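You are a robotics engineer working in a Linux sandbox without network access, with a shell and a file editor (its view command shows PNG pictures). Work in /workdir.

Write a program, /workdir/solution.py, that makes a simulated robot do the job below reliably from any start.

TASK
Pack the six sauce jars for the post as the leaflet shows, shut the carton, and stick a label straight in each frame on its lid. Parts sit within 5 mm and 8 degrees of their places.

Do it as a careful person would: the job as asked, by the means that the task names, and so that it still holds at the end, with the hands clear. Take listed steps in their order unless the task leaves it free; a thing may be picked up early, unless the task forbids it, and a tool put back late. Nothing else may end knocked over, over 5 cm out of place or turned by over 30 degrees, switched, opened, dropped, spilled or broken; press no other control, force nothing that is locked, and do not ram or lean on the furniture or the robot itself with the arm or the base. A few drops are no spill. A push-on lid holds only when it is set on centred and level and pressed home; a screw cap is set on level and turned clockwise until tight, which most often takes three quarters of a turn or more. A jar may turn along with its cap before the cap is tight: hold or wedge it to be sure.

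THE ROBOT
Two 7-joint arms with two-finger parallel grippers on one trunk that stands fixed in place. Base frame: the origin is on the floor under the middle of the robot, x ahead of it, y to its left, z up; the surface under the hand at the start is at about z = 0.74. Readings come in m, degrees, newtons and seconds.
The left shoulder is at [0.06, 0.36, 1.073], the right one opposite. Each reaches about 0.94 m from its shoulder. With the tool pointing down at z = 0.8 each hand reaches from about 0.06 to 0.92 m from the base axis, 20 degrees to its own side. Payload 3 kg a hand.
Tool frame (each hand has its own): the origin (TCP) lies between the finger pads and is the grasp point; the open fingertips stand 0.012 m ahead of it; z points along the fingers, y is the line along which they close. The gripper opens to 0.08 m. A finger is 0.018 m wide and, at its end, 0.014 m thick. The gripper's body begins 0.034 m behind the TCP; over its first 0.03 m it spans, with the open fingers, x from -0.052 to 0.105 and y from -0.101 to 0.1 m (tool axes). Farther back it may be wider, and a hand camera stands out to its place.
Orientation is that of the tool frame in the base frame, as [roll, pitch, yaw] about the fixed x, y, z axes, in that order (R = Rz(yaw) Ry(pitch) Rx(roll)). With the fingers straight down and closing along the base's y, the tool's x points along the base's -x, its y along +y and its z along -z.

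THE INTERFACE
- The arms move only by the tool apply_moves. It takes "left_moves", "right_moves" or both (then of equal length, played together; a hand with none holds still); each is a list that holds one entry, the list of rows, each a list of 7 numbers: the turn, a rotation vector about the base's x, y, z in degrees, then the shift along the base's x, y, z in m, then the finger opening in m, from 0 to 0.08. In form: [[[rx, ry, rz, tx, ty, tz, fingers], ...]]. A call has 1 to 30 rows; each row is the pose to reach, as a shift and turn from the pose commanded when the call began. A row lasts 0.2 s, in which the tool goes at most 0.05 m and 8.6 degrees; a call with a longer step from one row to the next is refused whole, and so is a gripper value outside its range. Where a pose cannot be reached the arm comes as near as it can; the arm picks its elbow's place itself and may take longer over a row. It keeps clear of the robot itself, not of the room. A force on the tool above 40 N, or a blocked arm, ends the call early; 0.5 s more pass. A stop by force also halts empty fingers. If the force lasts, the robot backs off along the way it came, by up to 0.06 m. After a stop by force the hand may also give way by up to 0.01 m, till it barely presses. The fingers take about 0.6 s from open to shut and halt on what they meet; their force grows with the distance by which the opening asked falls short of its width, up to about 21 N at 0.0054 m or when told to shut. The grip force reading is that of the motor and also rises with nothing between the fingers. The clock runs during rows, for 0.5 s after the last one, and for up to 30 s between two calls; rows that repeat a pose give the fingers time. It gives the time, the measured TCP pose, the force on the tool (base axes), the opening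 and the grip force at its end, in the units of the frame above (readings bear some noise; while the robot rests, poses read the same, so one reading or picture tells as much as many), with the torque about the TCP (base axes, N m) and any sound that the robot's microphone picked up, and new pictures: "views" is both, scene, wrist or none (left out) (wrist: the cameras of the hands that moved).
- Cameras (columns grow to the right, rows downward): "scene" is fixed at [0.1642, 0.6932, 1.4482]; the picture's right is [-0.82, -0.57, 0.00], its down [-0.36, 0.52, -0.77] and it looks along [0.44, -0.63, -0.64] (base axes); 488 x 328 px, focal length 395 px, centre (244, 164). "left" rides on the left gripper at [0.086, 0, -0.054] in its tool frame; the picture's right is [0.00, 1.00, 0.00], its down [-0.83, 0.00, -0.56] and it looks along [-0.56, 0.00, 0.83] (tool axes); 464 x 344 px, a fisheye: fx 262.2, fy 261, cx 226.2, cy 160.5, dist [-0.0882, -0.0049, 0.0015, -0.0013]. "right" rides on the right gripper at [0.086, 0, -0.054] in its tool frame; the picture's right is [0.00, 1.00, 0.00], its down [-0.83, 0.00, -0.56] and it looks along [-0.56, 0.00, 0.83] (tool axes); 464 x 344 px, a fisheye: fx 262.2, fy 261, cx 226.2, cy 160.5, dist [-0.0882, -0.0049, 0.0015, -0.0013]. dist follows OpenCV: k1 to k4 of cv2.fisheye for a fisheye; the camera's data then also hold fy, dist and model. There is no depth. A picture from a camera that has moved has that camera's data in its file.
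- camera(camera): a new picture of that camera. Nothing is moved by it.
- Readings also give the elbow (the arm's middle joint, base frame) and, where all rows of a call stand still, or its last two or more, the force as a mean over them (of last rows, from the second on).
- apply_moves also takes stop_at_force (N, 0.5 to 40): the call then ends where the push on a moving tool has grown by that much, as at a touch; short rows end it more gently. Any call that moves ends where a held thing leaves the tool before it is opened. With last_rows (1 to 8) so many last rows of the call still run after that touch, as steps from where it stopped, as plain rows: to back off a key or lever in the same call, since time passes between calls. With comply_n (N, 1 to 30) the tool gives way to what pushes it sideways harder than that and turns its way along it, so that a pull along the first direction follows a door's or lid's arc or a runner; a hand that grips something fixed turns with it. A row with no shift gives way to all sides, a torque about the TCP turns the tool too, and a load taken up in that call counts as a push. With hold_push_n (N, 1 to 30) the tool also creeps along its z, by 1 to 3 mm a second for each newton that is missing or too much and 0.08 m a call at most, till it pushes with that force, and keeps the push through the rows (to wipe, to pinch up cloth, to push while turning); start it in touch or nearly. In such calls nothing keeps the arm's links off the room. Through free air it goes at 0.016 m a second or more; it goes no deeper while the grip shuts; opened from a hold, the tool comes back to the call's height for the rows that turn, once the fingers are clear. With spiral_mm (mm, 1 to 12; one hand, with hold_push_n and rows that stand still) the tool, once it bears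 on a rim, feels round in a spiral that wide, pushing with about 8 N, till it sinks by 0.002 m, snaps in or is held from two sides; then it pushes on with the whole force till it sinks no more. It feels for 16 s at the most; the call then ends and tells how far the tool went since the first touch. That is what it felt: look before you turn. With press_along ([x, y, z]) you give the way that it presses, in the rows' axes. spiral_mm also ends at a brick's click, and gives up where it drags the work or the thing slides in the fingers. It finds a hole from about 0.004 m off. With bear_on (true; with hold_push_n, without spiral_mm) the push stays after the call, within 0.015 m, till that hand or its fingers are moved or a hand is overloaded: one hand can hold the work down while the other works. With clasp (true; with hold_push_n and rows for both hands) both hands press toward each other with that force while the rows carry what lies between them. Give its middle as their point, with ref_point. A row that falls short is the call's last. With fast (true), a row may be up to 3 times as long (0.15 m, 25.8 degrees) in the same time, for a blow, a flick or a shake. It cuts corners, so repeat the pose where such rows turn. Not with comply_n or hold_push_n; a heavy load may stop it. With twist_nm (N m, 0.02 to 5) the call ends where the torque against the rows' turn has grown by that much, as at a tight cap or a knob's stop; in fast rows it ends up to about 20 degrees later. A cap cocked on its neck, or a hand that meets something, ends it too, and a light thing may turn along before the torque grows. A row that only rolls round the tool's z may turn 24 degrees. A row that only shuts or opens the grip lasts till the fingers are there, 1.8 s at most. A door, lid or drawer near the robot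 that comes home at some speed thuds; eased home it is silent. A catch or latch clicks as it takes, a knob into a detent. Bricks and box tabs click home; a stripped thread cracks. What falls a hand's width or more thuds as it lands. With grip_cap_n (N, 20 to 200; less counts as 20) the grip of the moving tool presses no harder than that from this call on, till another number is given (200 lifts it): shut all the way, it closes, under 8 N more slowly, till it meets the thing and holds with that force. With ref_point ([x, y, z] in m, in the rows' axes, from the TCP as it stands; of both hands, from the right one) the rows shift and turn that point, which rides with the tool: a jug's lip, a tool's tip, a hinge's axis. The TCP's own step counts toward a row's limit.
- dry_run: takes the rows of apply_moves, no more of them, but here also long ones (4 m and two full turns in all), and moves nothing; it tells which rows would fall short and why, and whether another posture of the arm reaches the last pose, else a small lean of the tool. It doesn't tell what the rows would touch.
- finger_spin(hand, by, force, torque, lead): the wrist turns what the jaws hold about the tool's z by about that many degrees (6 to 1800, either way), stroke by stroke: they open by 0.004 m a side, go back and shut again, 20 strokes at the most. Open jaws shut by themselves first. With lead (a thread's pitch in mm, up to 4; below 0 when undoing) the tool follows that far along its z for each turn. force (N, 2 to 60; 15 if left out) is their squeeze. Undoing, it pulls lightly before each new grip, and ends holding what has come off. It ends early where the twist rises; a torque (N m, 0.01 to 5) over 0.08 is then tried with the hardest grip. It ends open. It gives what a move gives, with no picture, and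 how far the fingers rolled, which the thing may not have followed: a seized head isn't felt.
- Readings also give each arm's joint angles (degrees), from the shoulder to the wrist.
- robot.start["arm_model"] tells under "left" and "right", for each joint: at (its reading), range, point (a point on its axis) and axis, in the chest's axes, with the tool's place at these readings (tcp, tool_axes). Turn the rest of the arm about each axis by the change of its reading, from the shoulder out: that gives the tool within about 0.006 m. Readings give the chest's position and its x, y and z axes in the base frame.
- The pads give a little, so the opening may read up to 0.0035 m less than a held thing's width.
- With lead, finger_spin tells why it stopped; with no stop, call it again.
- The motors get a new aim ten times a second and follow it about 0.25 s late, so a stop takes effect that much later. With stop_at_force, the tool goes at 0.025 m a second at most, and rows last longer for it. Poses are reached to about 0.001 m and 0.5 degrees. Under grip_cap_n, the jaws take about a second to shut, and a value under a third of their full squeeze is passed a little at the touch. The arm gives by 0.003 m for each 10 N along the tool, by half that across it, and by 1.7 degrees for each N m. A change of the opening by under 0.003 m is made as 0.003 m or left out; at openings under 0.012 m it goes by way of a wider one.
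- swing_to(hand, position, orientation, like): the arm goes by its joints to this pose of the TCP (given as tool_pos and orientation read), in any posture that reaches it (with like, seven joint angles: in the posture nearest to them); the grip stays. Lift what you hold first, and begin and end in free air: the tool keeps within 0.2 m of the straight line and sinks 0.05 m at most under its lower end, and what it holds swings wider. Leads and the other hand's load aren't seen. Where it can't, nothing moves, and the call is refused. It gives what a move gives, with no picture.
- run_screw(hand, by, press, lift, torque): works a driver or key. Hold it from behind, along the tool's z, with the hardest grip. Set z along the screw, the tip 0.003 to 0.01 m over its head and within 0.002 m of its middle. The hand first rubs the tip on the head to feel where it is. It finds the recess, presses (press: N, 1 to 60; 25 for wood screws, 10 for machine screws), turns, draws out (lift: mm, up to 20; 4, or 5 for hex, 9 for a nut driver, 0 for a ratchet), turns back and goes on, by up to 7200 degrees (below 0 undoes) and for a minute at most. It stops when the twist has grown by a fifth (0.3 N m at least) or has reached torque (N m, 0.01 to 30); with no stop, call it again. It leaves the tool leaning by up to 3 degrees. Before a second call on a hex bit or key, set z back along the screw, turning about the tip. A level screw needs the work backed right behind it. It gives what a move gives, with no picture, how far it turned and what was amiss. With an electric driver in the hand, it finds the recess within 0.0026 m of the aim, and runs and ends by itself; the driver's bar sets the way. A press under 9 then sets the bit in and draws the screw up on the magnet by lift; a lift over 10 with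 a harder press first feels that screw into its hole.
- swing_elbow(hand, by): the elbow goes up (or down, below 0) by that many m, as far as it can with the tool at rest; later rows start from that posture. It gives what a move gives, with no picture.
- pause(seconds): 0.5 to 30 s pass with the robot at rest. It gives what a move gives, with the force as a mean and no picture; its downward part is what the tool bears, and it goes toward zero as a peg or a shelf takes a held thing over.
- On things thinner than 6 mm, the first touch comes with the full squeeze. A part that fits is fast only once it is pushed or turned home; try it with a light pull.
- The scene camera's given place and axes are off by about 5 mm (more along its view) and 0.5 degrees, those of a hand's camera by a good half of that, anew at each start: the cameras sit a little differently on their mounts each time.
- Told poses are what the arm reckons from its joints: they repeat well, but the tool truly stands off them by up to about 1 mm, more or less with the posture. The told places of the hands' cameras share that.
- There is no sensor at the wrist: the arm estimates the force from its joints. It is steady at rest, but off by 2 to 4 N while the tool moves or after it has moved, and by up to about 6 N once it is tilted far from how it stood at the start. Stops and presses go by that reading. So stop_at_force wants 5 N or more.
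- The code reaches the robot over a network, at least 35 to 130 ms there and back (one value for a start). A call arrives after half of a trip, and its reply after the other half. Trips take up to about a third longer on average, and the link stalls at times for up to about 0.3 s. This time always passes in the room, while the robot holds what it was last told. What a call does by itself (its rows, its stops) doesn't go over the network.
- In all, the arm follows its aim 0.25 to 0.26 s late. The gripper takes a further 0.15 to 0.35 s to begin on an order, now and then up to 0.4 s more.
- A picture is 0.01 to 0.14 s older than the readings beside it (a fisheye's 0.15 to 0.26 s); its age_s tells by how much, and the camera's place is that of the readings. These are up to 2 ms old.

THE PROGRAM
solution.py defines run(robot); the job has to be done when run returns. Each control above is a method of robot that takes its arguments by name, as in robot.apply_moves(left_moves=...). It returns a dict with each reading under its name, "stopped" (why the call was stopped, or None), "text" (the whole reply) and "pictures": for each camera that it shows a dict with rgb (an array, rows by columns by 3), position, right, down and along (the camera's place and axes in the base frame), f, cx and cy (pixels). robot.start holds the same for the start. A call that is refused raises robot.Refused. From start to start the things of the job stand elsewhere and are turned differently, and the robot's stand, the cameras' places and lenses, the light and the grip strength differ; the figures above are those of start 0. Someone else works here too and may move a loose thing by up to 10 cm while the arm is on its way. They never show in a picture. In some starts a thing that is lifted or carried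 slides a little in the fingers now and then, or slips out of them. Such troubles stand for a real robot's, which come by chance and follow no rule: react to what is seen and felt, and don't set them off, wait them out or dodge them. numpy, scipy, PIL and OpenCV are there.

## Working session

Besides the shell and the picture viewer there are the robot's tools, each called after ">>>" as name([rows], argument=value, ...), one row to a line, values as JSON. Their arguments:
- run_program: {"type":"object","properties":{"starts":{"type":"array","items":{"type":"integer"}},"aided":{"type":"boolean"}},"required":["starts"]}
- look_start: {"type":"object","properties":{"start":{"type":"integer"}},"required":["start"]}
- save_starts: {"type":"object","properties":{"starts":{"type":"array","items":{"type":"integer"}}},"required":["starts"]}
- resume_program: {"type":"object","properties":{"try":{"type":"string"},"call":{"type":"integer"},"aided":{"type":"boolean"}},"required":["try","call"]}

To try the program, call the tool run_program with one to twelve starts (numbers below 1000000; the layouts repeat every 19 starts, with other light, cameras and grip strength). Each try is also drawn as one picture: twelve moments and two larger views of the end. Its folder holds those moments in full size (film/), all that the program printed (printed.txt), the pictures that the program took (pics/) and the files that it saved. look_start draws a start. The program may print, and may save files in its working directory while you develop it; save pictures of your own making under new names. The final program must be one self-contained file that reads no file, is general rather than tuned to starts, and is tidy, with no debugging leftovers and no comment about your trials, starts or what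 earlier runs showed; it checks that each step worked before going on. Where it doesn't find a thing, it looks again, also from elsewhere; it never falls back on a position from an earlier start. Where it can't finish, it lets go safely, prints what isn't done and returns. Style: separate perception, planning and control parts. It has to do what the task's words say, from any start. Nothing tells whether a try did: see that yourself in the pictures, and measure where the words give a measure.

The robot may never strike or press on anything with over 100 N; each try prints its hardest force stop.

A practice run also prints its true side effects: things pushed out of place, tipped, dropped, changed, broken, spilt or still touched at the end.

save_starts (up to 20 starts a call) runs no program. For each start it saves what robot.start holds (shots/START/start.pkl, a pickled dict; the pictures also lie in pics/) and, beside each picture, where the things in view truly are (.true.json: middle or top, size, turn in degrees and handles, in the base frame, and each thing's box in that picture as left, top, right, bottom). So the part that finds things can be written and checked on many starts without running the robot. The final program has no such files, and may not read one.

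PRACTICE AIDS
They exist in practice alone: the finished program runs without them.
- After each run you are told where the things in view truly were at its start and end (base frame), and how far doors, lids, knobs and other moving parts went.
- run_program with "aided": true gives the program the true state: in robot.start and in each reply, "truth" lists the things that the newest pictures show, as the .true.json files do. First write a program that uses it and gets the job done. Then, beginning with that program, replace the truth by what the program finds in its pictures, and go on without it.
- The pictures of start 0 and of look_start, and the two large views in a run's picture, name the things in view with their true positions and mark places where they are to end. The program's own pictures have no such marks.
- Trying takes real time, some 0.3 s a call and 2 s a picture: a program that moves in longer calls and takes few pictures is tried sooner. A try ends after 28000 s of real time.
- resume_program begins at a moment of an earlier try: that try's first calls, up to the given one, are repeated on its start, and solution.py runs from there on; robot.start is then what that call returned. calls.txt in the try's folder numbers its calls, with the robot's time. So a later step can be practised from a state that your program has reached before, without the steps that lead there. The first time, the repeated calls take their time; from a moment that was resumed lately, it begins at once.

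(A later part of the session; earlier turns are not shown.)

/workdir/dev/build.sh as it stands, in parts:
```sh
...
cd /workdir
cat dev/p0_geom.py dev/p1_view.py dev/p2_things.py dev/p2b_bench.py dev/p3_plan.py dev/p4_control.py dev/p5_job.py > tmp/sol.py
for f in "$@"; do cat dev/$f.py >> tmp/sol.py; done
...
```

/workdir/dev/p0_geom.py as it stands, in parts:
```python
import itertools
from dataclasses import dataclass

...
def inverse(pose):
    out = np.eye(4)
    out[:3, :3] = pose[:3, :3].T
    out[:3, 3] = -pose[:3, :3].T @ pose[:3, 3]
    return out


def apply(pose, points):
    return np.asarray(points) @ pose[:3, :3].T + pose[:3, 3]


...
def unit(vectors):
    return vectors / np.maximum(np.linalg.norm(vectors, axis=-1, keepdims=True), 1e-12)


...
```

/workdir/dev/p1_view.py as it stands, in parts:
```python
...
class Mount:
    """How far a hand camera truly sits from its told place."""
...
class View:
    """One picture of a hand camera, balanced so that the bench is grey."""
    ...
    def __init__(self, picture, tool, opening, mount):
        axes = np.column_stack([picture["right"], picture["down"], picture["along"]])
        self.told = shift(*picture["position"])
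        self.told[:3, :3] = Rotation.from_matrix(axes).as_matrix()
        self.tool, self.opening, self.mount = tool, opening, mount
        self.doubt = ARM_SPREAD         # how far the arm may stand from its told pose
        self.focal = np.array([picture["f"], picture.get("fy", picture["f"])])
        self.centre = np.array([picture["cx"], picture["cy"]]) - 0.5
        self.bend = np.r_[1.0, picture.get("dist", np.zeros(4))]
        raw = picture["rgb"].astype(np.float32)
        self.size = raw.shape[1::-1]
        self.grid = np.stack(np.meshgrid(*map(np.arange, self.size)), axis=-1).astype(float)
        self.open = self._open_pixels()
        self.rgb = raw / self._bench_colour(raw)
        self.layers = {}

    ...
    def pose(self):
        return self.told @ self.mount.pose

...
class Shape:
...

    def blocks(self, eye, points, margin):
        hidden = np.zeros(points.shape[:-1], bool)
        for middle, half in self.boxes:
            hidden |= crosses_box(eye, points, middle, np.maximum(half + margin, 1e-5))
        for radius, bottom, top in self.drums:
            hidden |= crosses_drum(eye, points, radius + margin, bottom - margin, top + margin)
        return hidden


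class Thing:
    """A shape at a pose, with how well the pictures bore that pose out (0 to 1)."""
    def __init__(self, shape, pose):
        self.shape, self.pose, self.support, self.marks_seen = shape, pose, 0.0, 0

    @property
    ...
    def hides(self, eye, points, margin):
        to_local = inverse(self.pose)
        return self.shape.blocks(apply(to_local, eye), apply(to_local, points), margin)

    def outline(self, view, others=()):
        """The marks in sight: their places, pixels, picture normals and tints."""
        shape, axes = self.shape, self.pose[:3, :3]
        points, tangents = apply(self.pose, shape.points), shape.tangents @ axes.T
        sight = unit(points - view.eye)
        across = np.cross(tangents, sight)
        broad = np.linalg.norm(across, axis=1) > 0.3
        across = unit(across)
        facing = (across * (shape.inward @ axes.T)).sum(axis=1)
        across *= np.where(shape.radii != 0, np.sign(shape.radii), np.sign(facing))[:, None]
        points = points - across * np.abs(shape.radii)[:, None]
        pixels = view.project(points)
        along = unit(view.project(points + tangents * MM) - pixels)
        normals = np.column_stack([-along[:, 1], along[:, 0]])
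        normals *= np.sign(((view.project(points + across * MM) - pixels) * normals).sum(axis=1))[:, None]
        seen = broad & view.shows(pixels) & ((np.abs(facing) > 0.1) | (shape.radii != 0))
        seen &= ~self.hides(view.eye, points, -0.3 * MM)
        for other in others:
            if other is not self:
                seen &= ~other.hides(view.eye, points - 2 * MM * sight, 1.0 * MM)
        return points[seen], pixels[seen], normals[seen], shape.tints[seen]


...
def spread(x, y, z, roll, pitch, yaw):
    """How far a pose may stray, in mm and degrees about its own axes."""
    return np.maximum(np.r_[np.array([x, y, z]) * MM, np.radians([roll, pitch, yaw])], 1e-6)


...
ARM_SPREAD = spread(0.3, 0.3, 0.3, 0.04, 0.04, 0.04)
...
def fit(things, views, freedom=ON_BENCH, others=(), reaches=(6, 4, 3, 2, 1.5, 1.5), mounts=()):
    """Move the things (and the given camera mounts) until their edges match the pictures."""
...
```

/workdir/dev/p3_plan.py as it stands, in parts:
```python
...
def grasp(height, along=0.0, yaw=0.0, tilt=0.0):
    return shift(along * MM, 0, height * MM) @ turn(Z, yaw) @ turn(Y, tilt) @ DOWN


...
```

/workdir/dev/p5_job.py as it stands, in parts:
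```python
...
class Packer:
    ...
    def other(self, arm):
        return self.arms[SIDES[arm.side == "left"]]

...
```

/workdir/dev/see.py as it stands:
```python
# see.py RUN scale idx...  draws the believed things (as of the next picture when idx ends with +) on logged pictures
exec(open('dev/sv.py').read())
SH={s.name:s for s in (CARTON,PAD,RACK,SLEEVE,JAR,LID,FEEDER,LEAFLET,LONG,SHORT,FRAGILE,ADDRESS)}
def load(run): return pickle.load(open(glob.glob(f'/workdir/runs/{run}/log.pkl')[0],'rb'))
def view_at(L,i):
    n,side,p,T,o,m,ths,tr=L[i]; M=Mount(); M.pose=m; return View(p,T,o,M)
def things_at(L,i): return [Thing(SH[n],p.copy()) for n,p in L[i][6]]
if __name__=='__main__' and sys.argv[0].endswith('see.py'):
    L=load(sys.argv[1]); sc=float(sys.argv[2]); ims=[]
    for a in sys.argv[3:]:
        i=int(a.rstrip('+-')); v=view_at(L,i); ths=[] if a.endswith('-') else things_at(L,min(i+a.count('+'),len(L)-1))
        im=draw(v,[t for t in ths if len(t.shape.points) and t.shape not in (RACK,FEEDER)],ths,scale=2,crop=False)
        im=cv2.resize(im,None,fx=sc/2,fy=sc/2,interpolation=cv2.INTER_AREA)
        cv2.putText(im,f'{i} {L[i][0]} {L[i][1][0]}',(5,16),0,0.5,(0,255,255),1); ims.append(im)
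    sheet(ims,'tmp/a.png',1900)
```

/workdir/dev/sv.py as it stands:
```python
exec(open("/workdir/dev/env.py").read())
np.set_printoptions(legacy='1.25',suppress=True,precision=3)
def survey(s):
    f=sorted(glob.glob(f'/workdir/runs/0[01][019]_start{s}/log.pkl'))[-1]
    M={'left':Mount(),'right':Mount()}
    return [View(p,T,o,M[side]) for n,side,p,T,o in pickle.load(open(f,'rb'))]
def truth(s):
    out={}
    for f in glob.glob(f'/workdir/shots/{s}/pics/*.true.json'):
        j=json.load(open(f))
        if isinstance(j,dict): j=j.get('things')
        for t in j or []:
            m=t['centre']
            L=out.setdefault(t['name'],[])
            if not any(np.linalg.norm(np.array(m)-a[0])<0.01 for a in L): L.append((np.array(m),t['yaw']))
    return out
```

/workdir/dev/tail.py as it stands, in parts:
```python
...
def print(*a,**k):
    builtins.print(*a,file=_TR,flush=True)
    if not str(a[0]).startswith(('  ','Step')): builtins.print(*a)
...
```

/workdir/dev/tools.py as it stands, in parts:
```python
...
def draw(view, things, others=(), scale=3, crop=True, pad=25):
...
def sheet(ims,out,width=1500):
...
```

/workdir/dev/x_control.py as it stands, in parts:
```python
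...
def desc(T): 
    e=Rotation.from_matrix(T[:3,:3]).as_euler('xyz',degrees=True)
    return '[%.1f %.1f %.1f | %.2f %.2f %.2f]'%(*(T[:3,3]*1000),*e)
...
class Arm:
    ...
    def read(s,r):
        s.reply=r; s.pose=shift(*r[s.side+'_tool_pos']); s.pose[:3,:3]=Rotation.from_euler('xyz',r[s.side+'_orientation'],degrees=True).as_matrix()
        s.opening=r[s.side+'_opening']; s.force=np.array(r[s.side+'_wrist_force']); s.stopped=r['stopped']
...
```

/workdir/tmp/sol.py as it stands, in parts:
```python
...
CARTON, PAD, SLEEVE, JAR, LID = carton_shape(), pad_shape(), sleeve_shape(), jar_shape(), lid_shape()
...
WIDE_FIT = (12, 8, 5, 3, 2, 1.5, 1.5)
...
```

View /workdir/tmp/a.png

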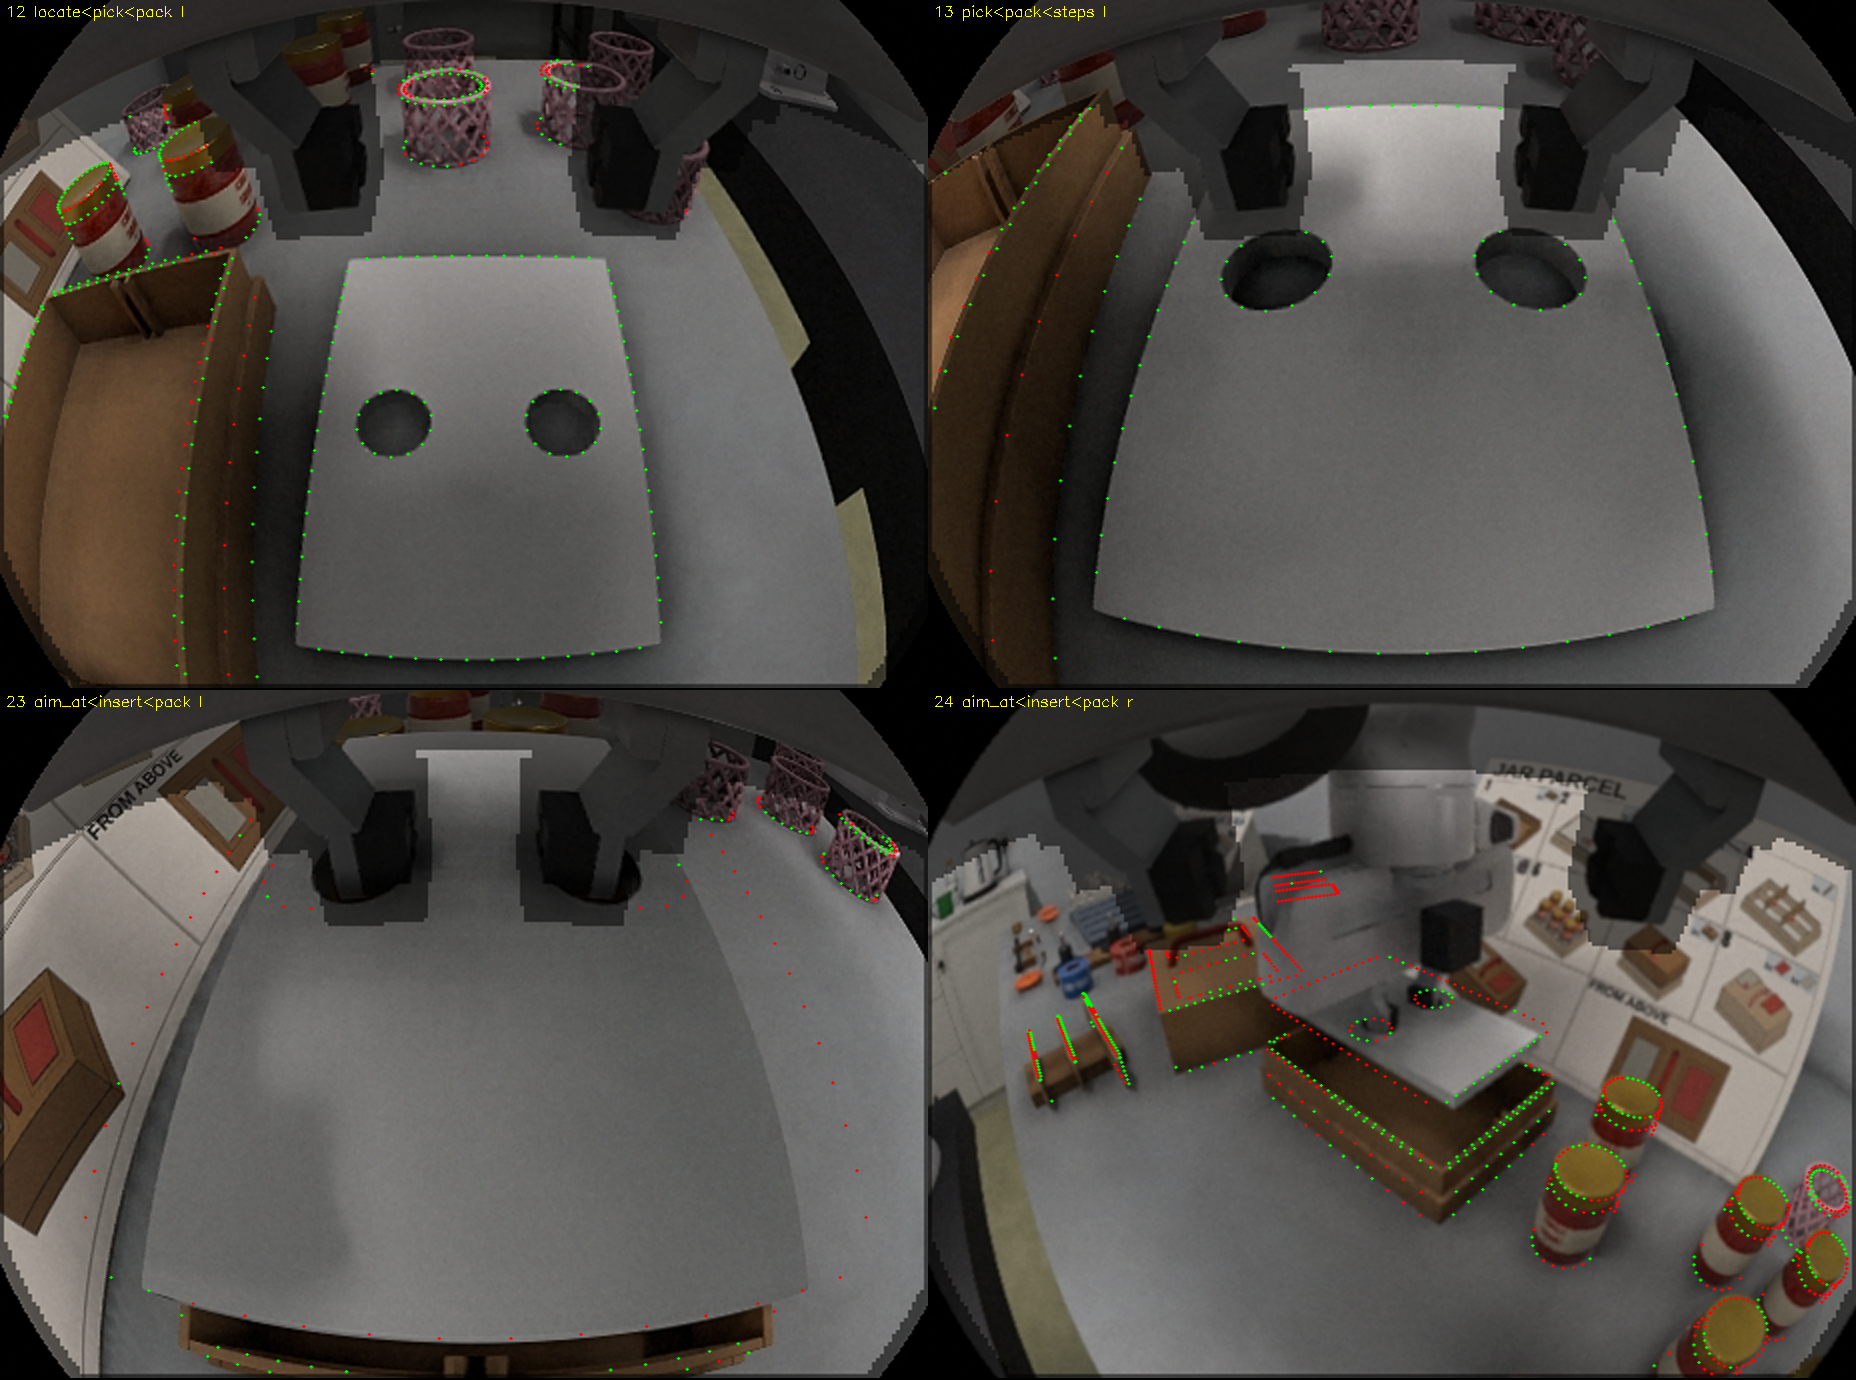

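```bash
cd /workdir; python3 - <<'E'
s=open('dev/p0_geom.py').read()
s=s.replace("import itertools\n","import copy\nimport itertools\n",1)
open('dev/p0_geom.py','w').write(s)
s=open('dev/p1_view.py').read()
s=s.replace("""        self.doubt = ARM_SPREAD         # how far the arm may stand from its told pose
""","""        self.doubt = ARM_SPREAD         # how far the arm may stand from its told pose
        self.in_the_way = []            # the other hand, if it is in the picture
""")
s=s.replace("""    def blocks(self, eye, points, margin):""","""    def squeezed(self, factor):
        \"\"\"Its look in a grip along y: narrower if it is soft, and in the hand's shadow.\"\"\"
        look, scale = copy.copy(self), np.array([1, factor, 1])
        look.points, look.tangents = self.points * scale, unit(self.tangents * scale)
        look.boxes = [(middle * scale, half * scale) for middle, half in self.boxes]
        look.drums = [(radius * factor, bottom, top) for radius, bottom, top in self.drums]
        look.tints = np.where(self.tints == "light", "light|dark", self.tints)
        return look

    def blocks(self, eye, points, margin):""")
s=s.replace("""        self.shape, self.pose, self.support, self.marks_seen = shape, pose, 0.0, 0
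""","""        self.shape, self.look, self.pose = shape, shape, pose
        self.support, self.marks_seen = 0.0, 0
""")
s=s.replace("return self.shape.blocks(apply(to_local","return self.look.blocks(apply(to_local")
s=s.replace("shape, axes = self.shape, self.pose[:3, :3]","shape, axes = self.look, self.pose[:3, :3]")
s=s.replace("""        for other in others:
            if other is not self:""","""        for other in {*others, *view.in_the_way}:
            if other is not self and np.linalg.norm(other.place - self.place) < 0.3:""")
open('dev/p1_view.py','w').write(s)
E
cat > /tmp/q.py <<'E'
exec(open('dev/see.py').read())
L=pickle.load(open('runs/005_start0/log.pkl','rb')); M=pickle.load(open('tmp/mounts0.pkl','rb'))
print(type(M),[(i,e[0]) for i,e in enumerate(L) if e[0].startswith('slv')])
ims=[]
for i,e in enumerate(L):
    if e[0] in('slv_lift','slv_hover'):
        m=Mount(); mm=M['right']; m.pose=mm if isinstance(mm,np.ndarray) else mm.pose
        v=View(e[2],e[3],e[4],m); best=None
        for f in (1,.95,.92,.89,.86,.83):
            t=Thing(SLEEVE,e[3]@inverse(grasp(50))); t.look=SLEEVE.squeezed(f); fit([t],[v],spread(3,1,3,1,3,0),reaches=WIDE_FIT)
            print(e[0],e[4],f,'%.2f'%t.support,t.marks_seen,desc(inverse(e[3]@inverse(grasp(50)))@t.pose))
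            if best is None or t.support>best.support: best=t
        ims.append(draw(v,[best],scale=3,pad=40))
sheet(ims,'tmp/a.png',1900)
E
python3 /tmp/q.py
```

```text
<class 'dict'> [(22, 'slv_pre'), (23, 'slv_grip'), (24, 'slv_lift'), (25, 'slv_hover'), (26, 'slv_done'), (27, 'slv_pre'), (28, 'slv_grip'), (29, 'slv_lift'), (30, 'slv_hover'), (31, 'slv_done')]
slv_lift 0.0505 1 0.47 47 [0.1 0.2 -0.1 | 0.24 -0.46 -0.00]
slv_lift 0.0505 0.95 0.68 47 [-0.2 -0.0 -0.0 | -0.54 -0.37 0.00]
slv_lift 0.0505 0.92 0.67 48 [-0.5 0.0 0.2 | -0.05 -0.23 0.00]
slv_lift 0.0505 0.89 0.62 53 [-1.0 -0.1 0.6 | -0.08 -0.18 0.00]
slv_lift 0.0505 0.86 0.52 56 [-1.3 -0.1 1.1 | 0.41 -0.93 -0.00]
slv_lift 0.0505 0.83 0.33 57 [-1.2 0.3 1.5 | 0.18 -1.01 -0.00]
slv_hover 0.0505 1 0.62 47 [1.0 -0.1 -1.4 | -0.89 0.14 -0.00]
slv_hover 0.0505 0.95 0.74 47 [0.1 -0.3 -0.6 | -0.35 0.46 -0.00]
slv_hover 0.0505 0.92 0.73 48 [-0.6 -0.0 -0.0 | -0.16 0.37 -0.00]
slv_hover 0.0505 0.89 0.68 53 [-0.9 0.1 0.4 | 0.46 0.24 0.00]
slv_hover 0.0505 0.86 0.61 54 [-1.6 -0.1 1.2 | 0.45 -0.06 -0.00]
slv_hover 0.0505 0.83 0.55 56 [-3.5 -0.2 2.4 | 0.17 0.37 0.00]
slv_lift 0.0456 1 0.37 43 [2.7 0.3 -1.9 | -0.14 -0.76 0.00]
slv_lift 0.0456 0.95 0.44 43 [0.6 0.2 -0.7 | -0.17 -0.20 0.00]
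slv_lift 0.0456 0.92 0.58 45 [0.8 0.1 -0.9 | -0.15 -0.43 0.00]
slv_lift 0.0456 0.89 0.64 47 [-0.1 -0.0 -0.4 | -0.29 -0.26 0.00]
slv_lift 0.0456 0.86 0.70 47 [-0.4 -0.1 -0.1 | -0.67 -0.23 0.00]
slv_lift 0.0456 0.83 0.67 49 [-1.0 0.0 0.4 | -0.42 -0.22 0.00]
slv_hover 0.0456 1 0.33 43 [1.5 0.3 -1.7 | 0.02 -0.00 0.00]
slv_hover 0.0456 0.95 0.52 44 [0.8 -0.0 -0.9 | -0.88 0.15 -0.00]
slv_hover 0.0456 0.92 0.60 45 [0.3 -0.1 -0.5 | -0.81 -0.05 -0.00]
slv_hover 0.0456 0.89 0.72 47 [0.0 0.1 -0.2 | -0.24 -0.22 0.00]
slv_hover 0.0456 0.86 0.81 47 [-0.3 -0.1 0.0 | -0.31 -0.29 0.00]
slv_hover 0.0456 0.83 0.74 47 [-1.2 -0.2 0.6 | -0.46 -0.15 0.00]
```

```bash
cd /workdir; ls; ls dev; wc -l dev/p*.py; cat dev/build.sh; cat dev/p0_geom.py dev/p1_view.py
```

```text
dev
pics
runs
shots
solution.py
start0
tmp
base.py
build.sh
d0.py
e1.py
e2.py
e3.py
e4.py
e5.py
e6.py
e7.py
e8.py
env.py
mont.py
p0_geom.py
p1_view.py
p2_things.py
p2b_bench.py
p3_plan.py
p4_control.py
p5_job.py
see.py
show.py
sv.py
t1.py
t2.py
t3.py
t4.py
t5.py
t6.py
t7.py
t8.py
t9.py
tail.py
tools.py
x_control.py
   79 dev/p0_geom.py
  416 dev/p1_view.py
  150 dev/p2_things.py
  146 dev/p2b_bench.py
  323 dev/p3_plan.py
   96 dev/p4_control.py
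  323 dev/p5_job.py
 1533 total
#!/bin/bash
cd /workdir
cat dev/p0_geom.py dev/p1_view.py dev/p2_things.py dev/p2b_bench.py dev/p3_plan.py dev/p4_control.py dev/p5_job.py > tmp/sol.py
for f in "$@"; do cat dev/$f.py >> tmp/sol.py; done
python3 -c "compile(open('tmp/sol.py').read(),'s','exec')" && cp tmp/sol.py solution.py && wc -l solution.py
import copy
import itertools
from dataclasses import dataclass

import cv2
import numpy as np
from scipy import ndimage
from scipy.spatial.transform import Rotation

# ---------------------------------------------------------------------------
# Geometry: poses are 4 x 4 matrices, lengths are in m, angles in degrees
# ---------------------------------------------------------------------------

MM = 0.001
X, Y, Z = np.eye(3)
DOWN = np.diag([-1.0, 1.0, -1.0, 1.0])      # fingers down, hand camera looking ahead


def shift(x=0.0, y=0.0, z=0.0):
    pose = np.eye(4)
    pose[:3, 3] = x, y, z
    return pose


def turn(axis, degrees):
    pose = np.eye(4)
    pose[:3, :3] = Rotation.from_rotvec(np.asarray(axis) * degrees, degrees=True).as_matrix()
    return pose


def upright(x, y, z, yaw=0.0):
    return shift(x, y, z) @ turn(Z, yaw)


def raised(pose, height):
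    return shift(z=height) @ pose


def inverse(pose):
    out = np.eye(4)
    out[:3, :3] = pose[:3, :3].T
    out[:3, 3] = -pose[:3, :3].T @ pose[:3, 3]
    return out


def apply(pose, points):
    return np.asarray(points) @ pose[:3, :3].T + pose[:3, 3]


def nudged(pose, twist):
    """The pose after a small shift and turn (radians), both in its own axes."""
    step = shift(*twist[:3])
    step[:3, :3] = Rotation.from_rotvec(twist[3:]).as_matrix()
    return pose @ step


def twist_of(pose):
    return np.r_[pose[:3, 3], Rotation.from_matrix(pose[:3, :3]).as_rotvec()]


def yaw_of(pose):
    return np.degrees(np.arctan2(pose[1, 0] - pose[0, 1], pose[0, 0] + pose[1, 1]))


def lean_of(pose):
    return np.degrees(np.arccos(np.clip(pose[2, 2], -1, 1)))


def wrap(degrees, period=360.0):
    return (degrees + period / 2) % period - period / 2


def unit(vectors):
    return vectors / np.maximum(np.linalg.norm(vectors, axis=-1, keepdims=True), 1e-12)


def flat_distance(a, b):
    return float(np.linalg.norm(a[:2, 3] - b[:2, 3]))

# ---------------------------------------------------------------------------
# Perception 1: pictures, and fitting models of known things to their edges
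# ---------------------------------------------------------------------------

def hand_blocks(opening, margin=0.0):
    """The gripper as boxes (middle, half size) in the tool frame."""
    blocks = [((0, 0, -70 * MM), (31 * MM, 104 * MM, 36 * MM))]
    for side in (-1, 1):
        y = opening / 2
        blocks.append(((0, side * (y + 7 * MM), 1 * MM), (9 * MM, 7.5 * MM, 11 * MM)))
        blocks.append(((0, side * (y + 12 * MM), -15 * MM), (10.5 * MM, 10 * MM, 7 * MM)))
        blocks.append(((0, side * (y + 16 * MM), -28 * MM), (10.5 * MM, 11 * MM, 7 * MM)))
    return [(np.array(middle), np.array(half) + margin) for middle, half in blocks]


def crosses_box(eye, points, middle, half):
    """Which of the sight lines from the eye to the points pass through a box."""
    way = points - eye
    way = np.where(np.abs(way) < 1e-9, 1e-9, way)
    low, high = (middle - half - eye) / way, (middle + half - eye) / way
    enter, leave = np.minimum(low, high).max(axis=-1), np.maximum(low, high).min(axis=-1)
    return (enter < leave) & (enter < 1) & (leave > 0)


def crosses_drum(eye, points, radius, bottom, top):
    """Which of the sight lines pass through a cylinder round the z axis."""
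    way = points - eye
    a = np.maximum((way[..., :2] ** 2).sum(axis=-1), 1e-12)
    b = way[..., :2] @ eye[:2]
    root = np.sqrt(np.maximum(b * b - a * (eye[:2] @ eye[:2] - radius ** 2), 0))
    rise = np.where(np.abs(way[..., 2]) < 1e-9, 1e-9, way[..., 2])
    low, high = (bottom - eye[2]) / rise, (top - eye[2]) / rise
    enter = np.maximum((-b - root) / a, np.minimum(low, high))
    leave = np.minimum((-b + root) / a, np.maximum(low, high))
    return (enter < leave) & (enter < 1) & (leave > 0)


class Mount:
    """How far a hand camera truly sits from its told place."""

    def __init__(self):
        self.pose = np.eye(4)


class View:
    """One picture of a hand camera, balanced so that the bench is grey."""

    LENS_RADIUS = 252
    TINTS = {"light": (0.30, 0.45, 0.25), "brown": (1, 0, -1), "gold": (0.3, 0.9, -1.2),
             "red": (1, -1, 0), "pink": (1.3, -1.4, 0.1), "dark": (-0.30, -0.45, -0.25)}
    HUES = {"brown": ((0.30, -0.35), (0.10, 0.14)), "gold": ((0.21, -0.85), (0.14, 0.35)),
            "red": ((1.10, -0.15), (0.60, 0.30)), "pink": ((0.27, 0.05), (0.14, 0.09)),
            "white": ((0.02, -0.02), (0.15, 0.15))}     # middle and width of log(r/g), log(b/g)

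    def __init__(self, picture, tool, opening, mount):
        axes = np.column_stack([picture["right"], picture["down"], picture["along"]])
        self.told = shift(*picture["position"])
        self.told[:3, :3] = Rotation.from_matrix(axes).as_matrix()
        self.tool, self.opening, self.mount = tool, opening, mount
        self.doubt = ARM_SPREAD         # how far the arm may stand from its told pose
        self.in_the_way = []            # the other hand, if it is in the picture
        self.focal = np.array([picture["f"], picture.get("fy", picture["f"])])
        self.centre = np.array([picture["cx"], picture["cy"]]) - 0.5
        self.bend = np.r_[1.0, picture.get("dist", np.zeros(4))]
        raw = picture["rgb"].astype(np.float32)
        self.size = raw.shape[1::-1]
        self.grid = np.stack(np.meshgrid(*map(np.arange, self.size)), axis=-1).astype(float)
        self.open = self._open_pixels()
        self.rgb = raw / self._bench_colour(raw)
        self.layers = {}

    @property
    def pose(self):
        return self.told @ self.mount.pose

    @property
    def eye(self):
        return self.pose[:3, 3]

    def _open_pixels(self):
        """Pixels inside the lens circle that do not show the hand itself."""
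        coarse = self.grid[::2, ::2]
        to_tool = inverse(self.tool)
        eye, far = apply(to_tool, self.eye), apply(to_tool, self.eye + self.rays(coarse))
        free = np.linalg.norm(coarse - self.centre, axis=-1) < self.LENS_RADIUS
        for middle, half in hand_blocks(self.opening, 2.5 * MM):
            free &= ~crosses_box(eye, far, middle, half)
        free[[0, -1], :] = free[:, [0, -1]] = False
        return cv2.resize(free.astype(np.uint8), self.size, interpolation=cv2.INTER_NEAREST) > 0

    def _bench_colour(self, raw):
        """The bench is the bluest of the large, fairly bright areas."""
        pixels = cv2.blur(raw, (5, 5))[self.open][::7] + 1
        pixels = pixels[pixels.sum(axis=1) > 0.7 * np.median(pixels.sum(axis=1))]
        warmth = pixels[:, 0] / pixels[:, 2]
        low, high = np.percentile(warmth, [4, 22])
        return np.median(pixels[(warmth >= low) & (warmth <= high)], axis=0).astype(np.float32)

    def layer(self, tint):
        if tint not in self.layers:
            self.layers[tint] = self.rgb @ np.float32(self.TINTS[tint])
        return self.layers[tint]

    def likeness(self, hue):
        """How well each pixel matches a hue (0 to 1); white also has to be lighter than the bench."""
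        if ("hue", hue) not in self.layers:
            logs = np.log(cv2.GaussianBlur(self.rgb, (0, 0), 0.8) + 0.03)
            middle, width = np.float32(self.HUES[hue])
            match = 1 / (1 + (((logs[..., ::2] - logs[..., 1:2] - middle) / width) ** 2).sum(axis=-1) ** 2)
            if hue == "white":
                match = np.clip(logs[..., 1] / 0.5, -0.5, match)
            self.layers["hue", hue] = match
        return self.layers["hue", hue]

    def project(self, points):
        local = apply(inverse(self.pose), points)
        across = np.maximum(np.hypot(local[..., 0], local[..., 1]), 1e-9)
        angle = np.minimum(np.arctan2(across, local[..., 2]), 1.5)
        radius = angle * np.polyval(self.bend[::-1], angle ** 2)
        return self.centre + self.focal * local[..., :2] * (radius / across)[..., None]

    def rays(self, pixels):
        flat = (np.asarray(pixels, float) - self.centre) / self.focal
        radius = np.maximum(np.linalg.norm(flat, axis=-1), 1e-9)
        angles = np.linspace(0, 1.5, 300)
        angle = np.interp(radius, angles * np.polyval(self.bend[::-1], angles ** 2), angles)
        local = np.concatenate([flat * (np.sin(angle) / radius)[..., None], np.cos(angle)[..., None]], axis=-1)
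        return local @ self.pose[:3, :3].T

    def onto_level(self, pixels, z):
        rays = self.rays(pixels)
        return self.eye + rays * ((z - self.eye[2]) / np.minimum(rays[..., 2:], -1e-3))

    def shows(self, pixels):
        column = np.clip(np.rint(pixels[..., 0]).astype(int), 0, self.size[0] - 1)
        row = np.clip(np.rint(pixels[..., 1]).astype(int), 0, self.size[1] - 1)
        return self.open[row, column]

    @staticmethod
    def sample(layer, pixels):
        return ndimage.map_coordinates(layer, [pixels[..., 1], pixels[..., 0]], order=1, mode="nearest")


def span(low, high, step):
    return np.linspace(low, high, 1 + int(np.ceil(abs(high - low) / step)))


def round_about(radius, count=24):
    angles = np.linspace(0, 2 * np.pi, count, endpoint=False)
    return radius * np.column_stack([np.cos(angles), np.sin(angles)])


def area(x_range, y_range, step=6.0):
    return np.array(list(itertools.product(span(*x_range, step), span(*y_range, step))))


def border(half_x, half_y, step=6.0):
    points = area((-half_x, half_x), (-half_y, half_y), step)
    return points[(np.abs(points) > np.array([half_x, half_y]) - 0.01).any(axis=1)]


class Shape:
    """A model of a thing; its methods take mm, with the origin under the thing's middle.

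    Marks lie along its edges. Each has a place, the edge's direction, a direction towards
    the side on which its tint is stronger, and the radius of the rod whose outline it is.
    Patches say where a hue is expected (or not, with a weight below zero).
    Boxes and drums block the sight; the points on their tops keep the hands away.
    """

    def __init__(self, name, period):
        self.name, self.period = name, period       # it looks the same when turned by period
        self.points, self.tangents, self.inward, self.tops = np.zeros((4, 0, 3))
        self.radii, self.tints = np.zeros(0), np.zeros(0, dtype="U12")
        self.boxes, self.drums, self.patches = [], [], []

    def marks(self, points, tangents, inward, tint, rod=0.0):
        count = len(points)
        self.points = np.vstack([self.points, points * MM])
        self.tangents = np.vstack([self.tangents, np.broadcast_to(tangents, (count, 3))])
        self.inward = np.vstack([self.inward, np.broadcast_to(inward, (count, 3))])
        self.radii = np.r_[self.radii, np.full(count, rod * MM)]
        self.tints = np.r_[self.tints, [tint] * count]

    def line(self, start, end, inward, tint, count, rod=0.0):
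        start, end = np.array(start, float), np.array(end, float)
        shares = (np.arange(count)[:, None] + 1.0) / (count + 1)
        self.marks(start + shares * (end - start), unit(end - start), inward, tint, rod)

    def rectangle(self, half_x, half_y, z, tint, counts, sense=1, x=0.0, y=0.0):
        for side in (-1, 1):
            self.line((x - half_x, y + side * half_y, z), (x + half_x, y + side * half_y, z),
                      -sense * side * Y, tint, counts[0])
            self.line((x + side * half_x, y - half_y, z), (x + side * half_x, y + half_y, z),
                      -sense * side * X, tint, counts[1])

    def circle(self, radius, z, tint, count, sense=1, y=0.0, rod=0.0, inward=None):
        outward = np.column_stack([round_about(1.0, count), np.zeros(count)])
        self.marks(outward * radius + (0, y, z), np.cross(Z, outward),
                   -sense * outward if inward is None else inward, tint, rod)

    def include(self, other, offset):
        """Take over the marks of another shape."""
        for index in range(len(other.points)):
            self.marks(other.points[[index]] / MM + offset, other.tangents[index], other.inward[index],
                       other.tints[index], other.radii[index] / MM)

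    def patch(self, hue, weight, z, *points):
        self.patches.append((hue, weight, z * MM, np.vstack(points) * MM))

    def top(self, points, z):
        self.tops = np.vstack([self.tops, np.column_stack([points, np.broadcast_to(z, len(points))]) * MM])

    def box(self, x_range, y_range, z_range):
        low, high = np.array([x_range, y_range, z_range], float).T * MM
        self.boxes.append(((low + high) / 2, np.abs(high - low) / 2))
        self.top(area(x_range, y_range), z_range[1])

    def drum(self, radius, bottom, top):
        self.drums.append((radius * MM, bottom * MM, top * MM))

    def squeezed(self, factor):
        """Its look in a grip along y: narrower if it is soft, and in the hand's shadow."""
        look, scale = copy.copy(self), np.array([1, factor, 1])
        look.points, look.tangents = self.points * scale, unit(self.tangents * scale)
        look.boxes = [(middle * scale, half * scale) for middle, half in self.boxes]
        look.drums = [(radius * factor, bottom, top) for radius, bottom, top in self.drums]
        look.tints = np.where(self.tints == "light", "light|dark", self.tints)
        return look

    def blocks(self, eye, points, margin):
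        hidden = np.zeros(points.shape[:-1], bool)
        for middle, half in self.boxes:
            hidden |= crosses_box(eye, points, middle, np.maximum(half + margin, 1e-5))
        for radius, bottom, top in self.drums:
            hidden |= crosses_drum(eye, points, radius + margin, bottom - margin, top + margin)
        return hidden


class Thing:
    """A shape at a pose, with how well the pictures bore that pose out (0 to 1)."""

    def __init__(self, shape, pose):
        self.shape, self.look, self.pose = shape, shape, pose
        self.support, self.marks_seen = 0.0, 0

    @property
    def place(self):
        return self.pose[:3, 3]

    def hides(self, eye, points, margin):
        to_local = inverse(self.pose)
        return self.look.blocks(apply(to_local, eye), apply(to_local, points), margin)

    def outline(self, view, others=()):
        """The marks in sight: their places, pixels, picture normals and tints."""
        shape, axes = self.look, self.pose[:3, :3]
        points, tangents = apply(self.pose, shape.points), shape.tangents @ axes.T
        sight = unit(points - view.eye)
        across = np.cross(tangents, sight)
        broad = np.linalg.norm(across, axis=1) > 0.3
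        across = unit(across)
        facing = (across * (shape.inward @ axes.T)).sum(axis=1)
        across *= np.where(shape.radii != 0, np.sign(shape.radii), np.sign(facing))[:, None]
        points = points - across * np.abs(shape.radii)[:, None]
        pixels = view.project(points)
        along = unit(view.project(points + tangents * MM) - pixels)
        normals = np.column_stack([-along[:, 1], along[:, 0]])
        normals *= np.sign(((view.project(points + across * MM) - pixels) * normals).sum(axis=1))[:, None]
        seen = broad & view.shows(pixels) & ((np.abs(facing) > 0.1) | (shape.radii != 0))
        seen &= ~self.hides(view.eye, points, -0.3 * MM)
        for other in {*others, *view.in_the_way}:
            if other is not self and np.linalg.norm(other.place - self.place) < 0.3:
                seen &= ~other.hides(view.eye, points - 2 * MM * sight, 1.0 * MM)
        return points[seen], pixels[seen], normals[seen], shape.tints[seen]


def edge_profiles(view, pixels, normals, tints, reach):
    """How strongly each mark's edge shows at offsets along its normal."""
    offsets = np.arange(-reach - 1.0, reach + 1.01, 0.5)
    along = np.column_stack([normals[:, 1], -normals[:, 0]])
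    spots = (pixels[:, None, None] + offsets[:, None, None] * normals[:, None, None]
             + np.array([-1.0, 0.0, 1.0])[:, None] * along[:, None, None])
    light = view.sample(view.layer("light"), spots).mean(axis=2)
    strength = np.zeros((len(pixels), len(offsets) - 2))
    for tint in np.unique(tints):
        rows = tints == tint
        for name in tint.split("|"):
            if name == "line":
                profile = light[rows]
                padded = np.pad(profile, ((0, 0), (3, 3)), mode="edge")
                value = (np.minimum(padded[:, :-6], padded[:, 6:]) - profile)[:, 1:-1] * 2
            else:
                profile = view.sample(view.layer(name), spots[rows]).mean(axis=2)
                value = profile[:, 2:] - profile[:, :-2]
            strength[rows] = np.maximum(strength[rows], value)
    return offsets[1:-1], strength / (light.mean(axis=1, keepdims=True) + 0.3)


def find_edges(view, pixels, normals, tints, reach):
    """For each mark: the offset in pixels to its edge, and a weight from 0 to 1."""
    offsets, strength = edge_profiles(view, pixels, normals, tints, reach)
    left, middle, right = strength[:, :-2], strength[:, 1:-1], strength[:, 2:]
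    peaks = np.where((middle >= left) & (middle > right), middle, 0)
    best = np.argmax(np.sqrt(peaks) * np.exp(-0.5 * (offsets[1:-1] / reach) ** 2), axis=1)
    rows = np.arange(len(pixels))
    a, b, c = left[rows, best], middle[rows, best], right[rows, best]
    offset = offsets[1:-1][best] + 0.5 * np.clip((c - a) / np.maximum(2 * (2 * b - a - c), 1e-6), -0.5, 0.5)
    return offset, np.clip((peaks[rows, best] - 0.015) / 0.045, 0, 1)


def edge_equations(thing, view, others, reach):
    """Offsets of the edges, weights, and their rates with the thing's and the camera's twist."""
    points, pixels, normals, tints = thing.outline(view, others)
    if len(points) == 0:
        return np.zeros(0), np.zeros(0), np.zeros((0, 6)), np.zeros((0, 6))
    offset, weight = find_edges(view, pixels, normals, tints, reach)
    rate = np.column_stack([((view.project(points + axis * 1e-4) - pixels) * normals).sum(axis=1) / 1e-4
                            for axis in (X, Y, Z)])

    def by_twist(pose):
        return np.hstack([rate @ pose[:3, :3], np.cross(points - pose[:3, 3], rate) @ pose[:3, :3]])

    return offset, weight, by_twist(thing.pose), -by_twist(view.pose)


def spread(x, y, z, roll, pitch, yaw):
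    """How far a pose may stray, in mm and degrees about its own axes."""
    return np.maximum(np.r_[np.array([x, y, z]) * MM, np.radians([roll, pitch, yaw])], 1e-6)


ON_BENCH = spread(30, 30, 0, 0, 0, 20)
MOUNT_SPREAD = spread(3, 3, 3, 0.3, 0.3, 0.3)
ARM_SPREAD = spread(0.3, 0.3, 0.3, 0.04, 0.04, 0.04)
OTHER_ARM_SPREAD = spread(1.5, 1.5, 1.5, 0.2, 0.2, 0.2)
EDGE_NOISE = 1.0        # pixels; generous, since neighbouring marks err alike


def fit(things, views, freedom=ON_BENCH, others=(), reaches=(6, 4, 3, 2, 1.5, 1.5), mounts=()):
    """Move the things (and the given camera mounts) until their edges match the pictures."""
    bodies = list(things) + list(mounts)
    homes = [thing.pose.copy() for thing in things] + [np.eye(4)] * len(mounts)
    spreads = np.concatenate([np.broadcast_to(freedom, (len(things), 6)).ravel()] + [MOUNT_SPREAD] * len(mounts))
    size = 6 * len(bodies)
    for reach in reaches:
        strayed = np.concatenate([twist_of(inverse(home) @ body.pose) for home, body in zip(homes, bodies)])
        matrix, pull = np.diag(spreads ** -2.0), -strayed / spreads ** 2
        agreed, seen = np.zeros((2, len(things)))
        for view in views:
            own, own_pull = np.zeros((size + 6, size + 6)), np.zeros(size + 6)
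            for index, thing in enumerate(things):
                offset, weight, by_thing, by_camera = edge_equations(thing, view, [*things, *others], reach)
                agreed[index] += ((weight > 0.2) & (np.abs(offset) < 1.0)).sum()
                seen[index] += len(offset)
                rows = np.zeros((len(offset), size + 6))
                rows[:, 6 * index:6 * index + 6], rows[:, size:] = by_thing, by_camera
                if view.mount in mounts:
                    column = 6 * bodies.index(view.mount)
                    rows[:, column:column + 6] = by_camera
                weight = weight / (1 + (offset / (0.45 * reach)) ** 2) / EDGE_NOISE ** 2
                own += rows.T @ (rows * weight[:, None])
                own_pull += rows.T @ (offset * weight)
            # Each picture has a small pose error of its own, which is solved away here.
            gain = own[:size, size:] @ np.linalg.inv(own[size:, size:] + np.diag(view.doubt ** -2.0))
            matrix += own[:size, :size] - gain @ own[size:, :size]
            pull += own_pull[:size] - gain @ own_pull[size:]
        for body, step in zip(bodies, np.linalg.solve(matrix, pull).reshape(-1, 6)):
            body.pose = nudged(body.pose, step)
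    for thing, good, count in zip(things, agreed, seen):
        thing.support, thing.marks_seen = good / max(count, 1), int(count)


class Survey:
    """Searches a part of the bench for things, by where their hues lie in all the given views."""

    CELL = 3 * MM
    UNSEEN = 0.2        # likeness given to cells that no view shows

    def __init__(self, views, low, high):
        self.views, self.low, self.maps = views, np.array(low, float), {}
        self.grid = np.stack(np.meshgrid(*(np.arange(a, b, self.CELL) for a, b in zip(low, high)),
                                         indexing="ij"), axis=-1)

    def level(self, hue, z):
        """The mean likeness to a hue at a height; near views count most."""
        if (hue, round(z, 4)) not in self.maps:
            points = np.dstack([self.grid, np.full(self.grid.shape[:2], z)])
            weights = np.full(self.grid.shape[:2], 0.1)
            total = weights * self.UNSEEN
            for view in self.views:
                pixels = view.project(points).astype(np.float32)
                weight = view.shows(pixels) / ((points - view.eye) ** 2).sum(axis=-1)
                total += weight * cv2.remap(view.likeness(hue), pixels, None, cv2.INTER_LINEAR)
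                weights += weight
            self.maps[hue, round(z, 4)] = np.float32(total / weights)
        return self.maps[hue, round(z, 4)]

    def scores(self, shape, z, yaw):
        total = 0.0
        for hue, weight, height, points in shape.patches:
            cells = np.rint(points @ turn(Z, yaw)[:2, :2].T / self.CELL).astype(int)
            half = np.abs(cells).max()
            kernel = np.zeros((2 * half + 1, 2 * half + 1), np.float32)
            np.add.at(kernel, tuple((cells + half).T), weight / len(cells))
            total = total + cv2.filter2D(self.level(hue, z + height), -1, kernel, borderType=cv2.BORDER_REPLICATE)
        return total

    def candidates(self, shape, z, count, yaws=None):
        """The likeliest poses, best first, each with its score."""
        yaws = np.arange(0.0, max(shape.period, 1.0), 5.0) if yaws is None else yaws
        stack = np.array([self.scores(shape, z, yaw) for yaw in yaws])
        best = stack.max(axis=0)
        peaks = np.argwhere(best == ndimage.maximum_filter(best, size=13))
        peaks = sorted(map(tuple, peaks), key=lambda cell: -best[cell])[:count]
        return [(best[cell], upright(*self.grid[cell], z, yaws[np.argmax(stack[(slice(None), *cell)])]))
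                for cell in peaks]
```

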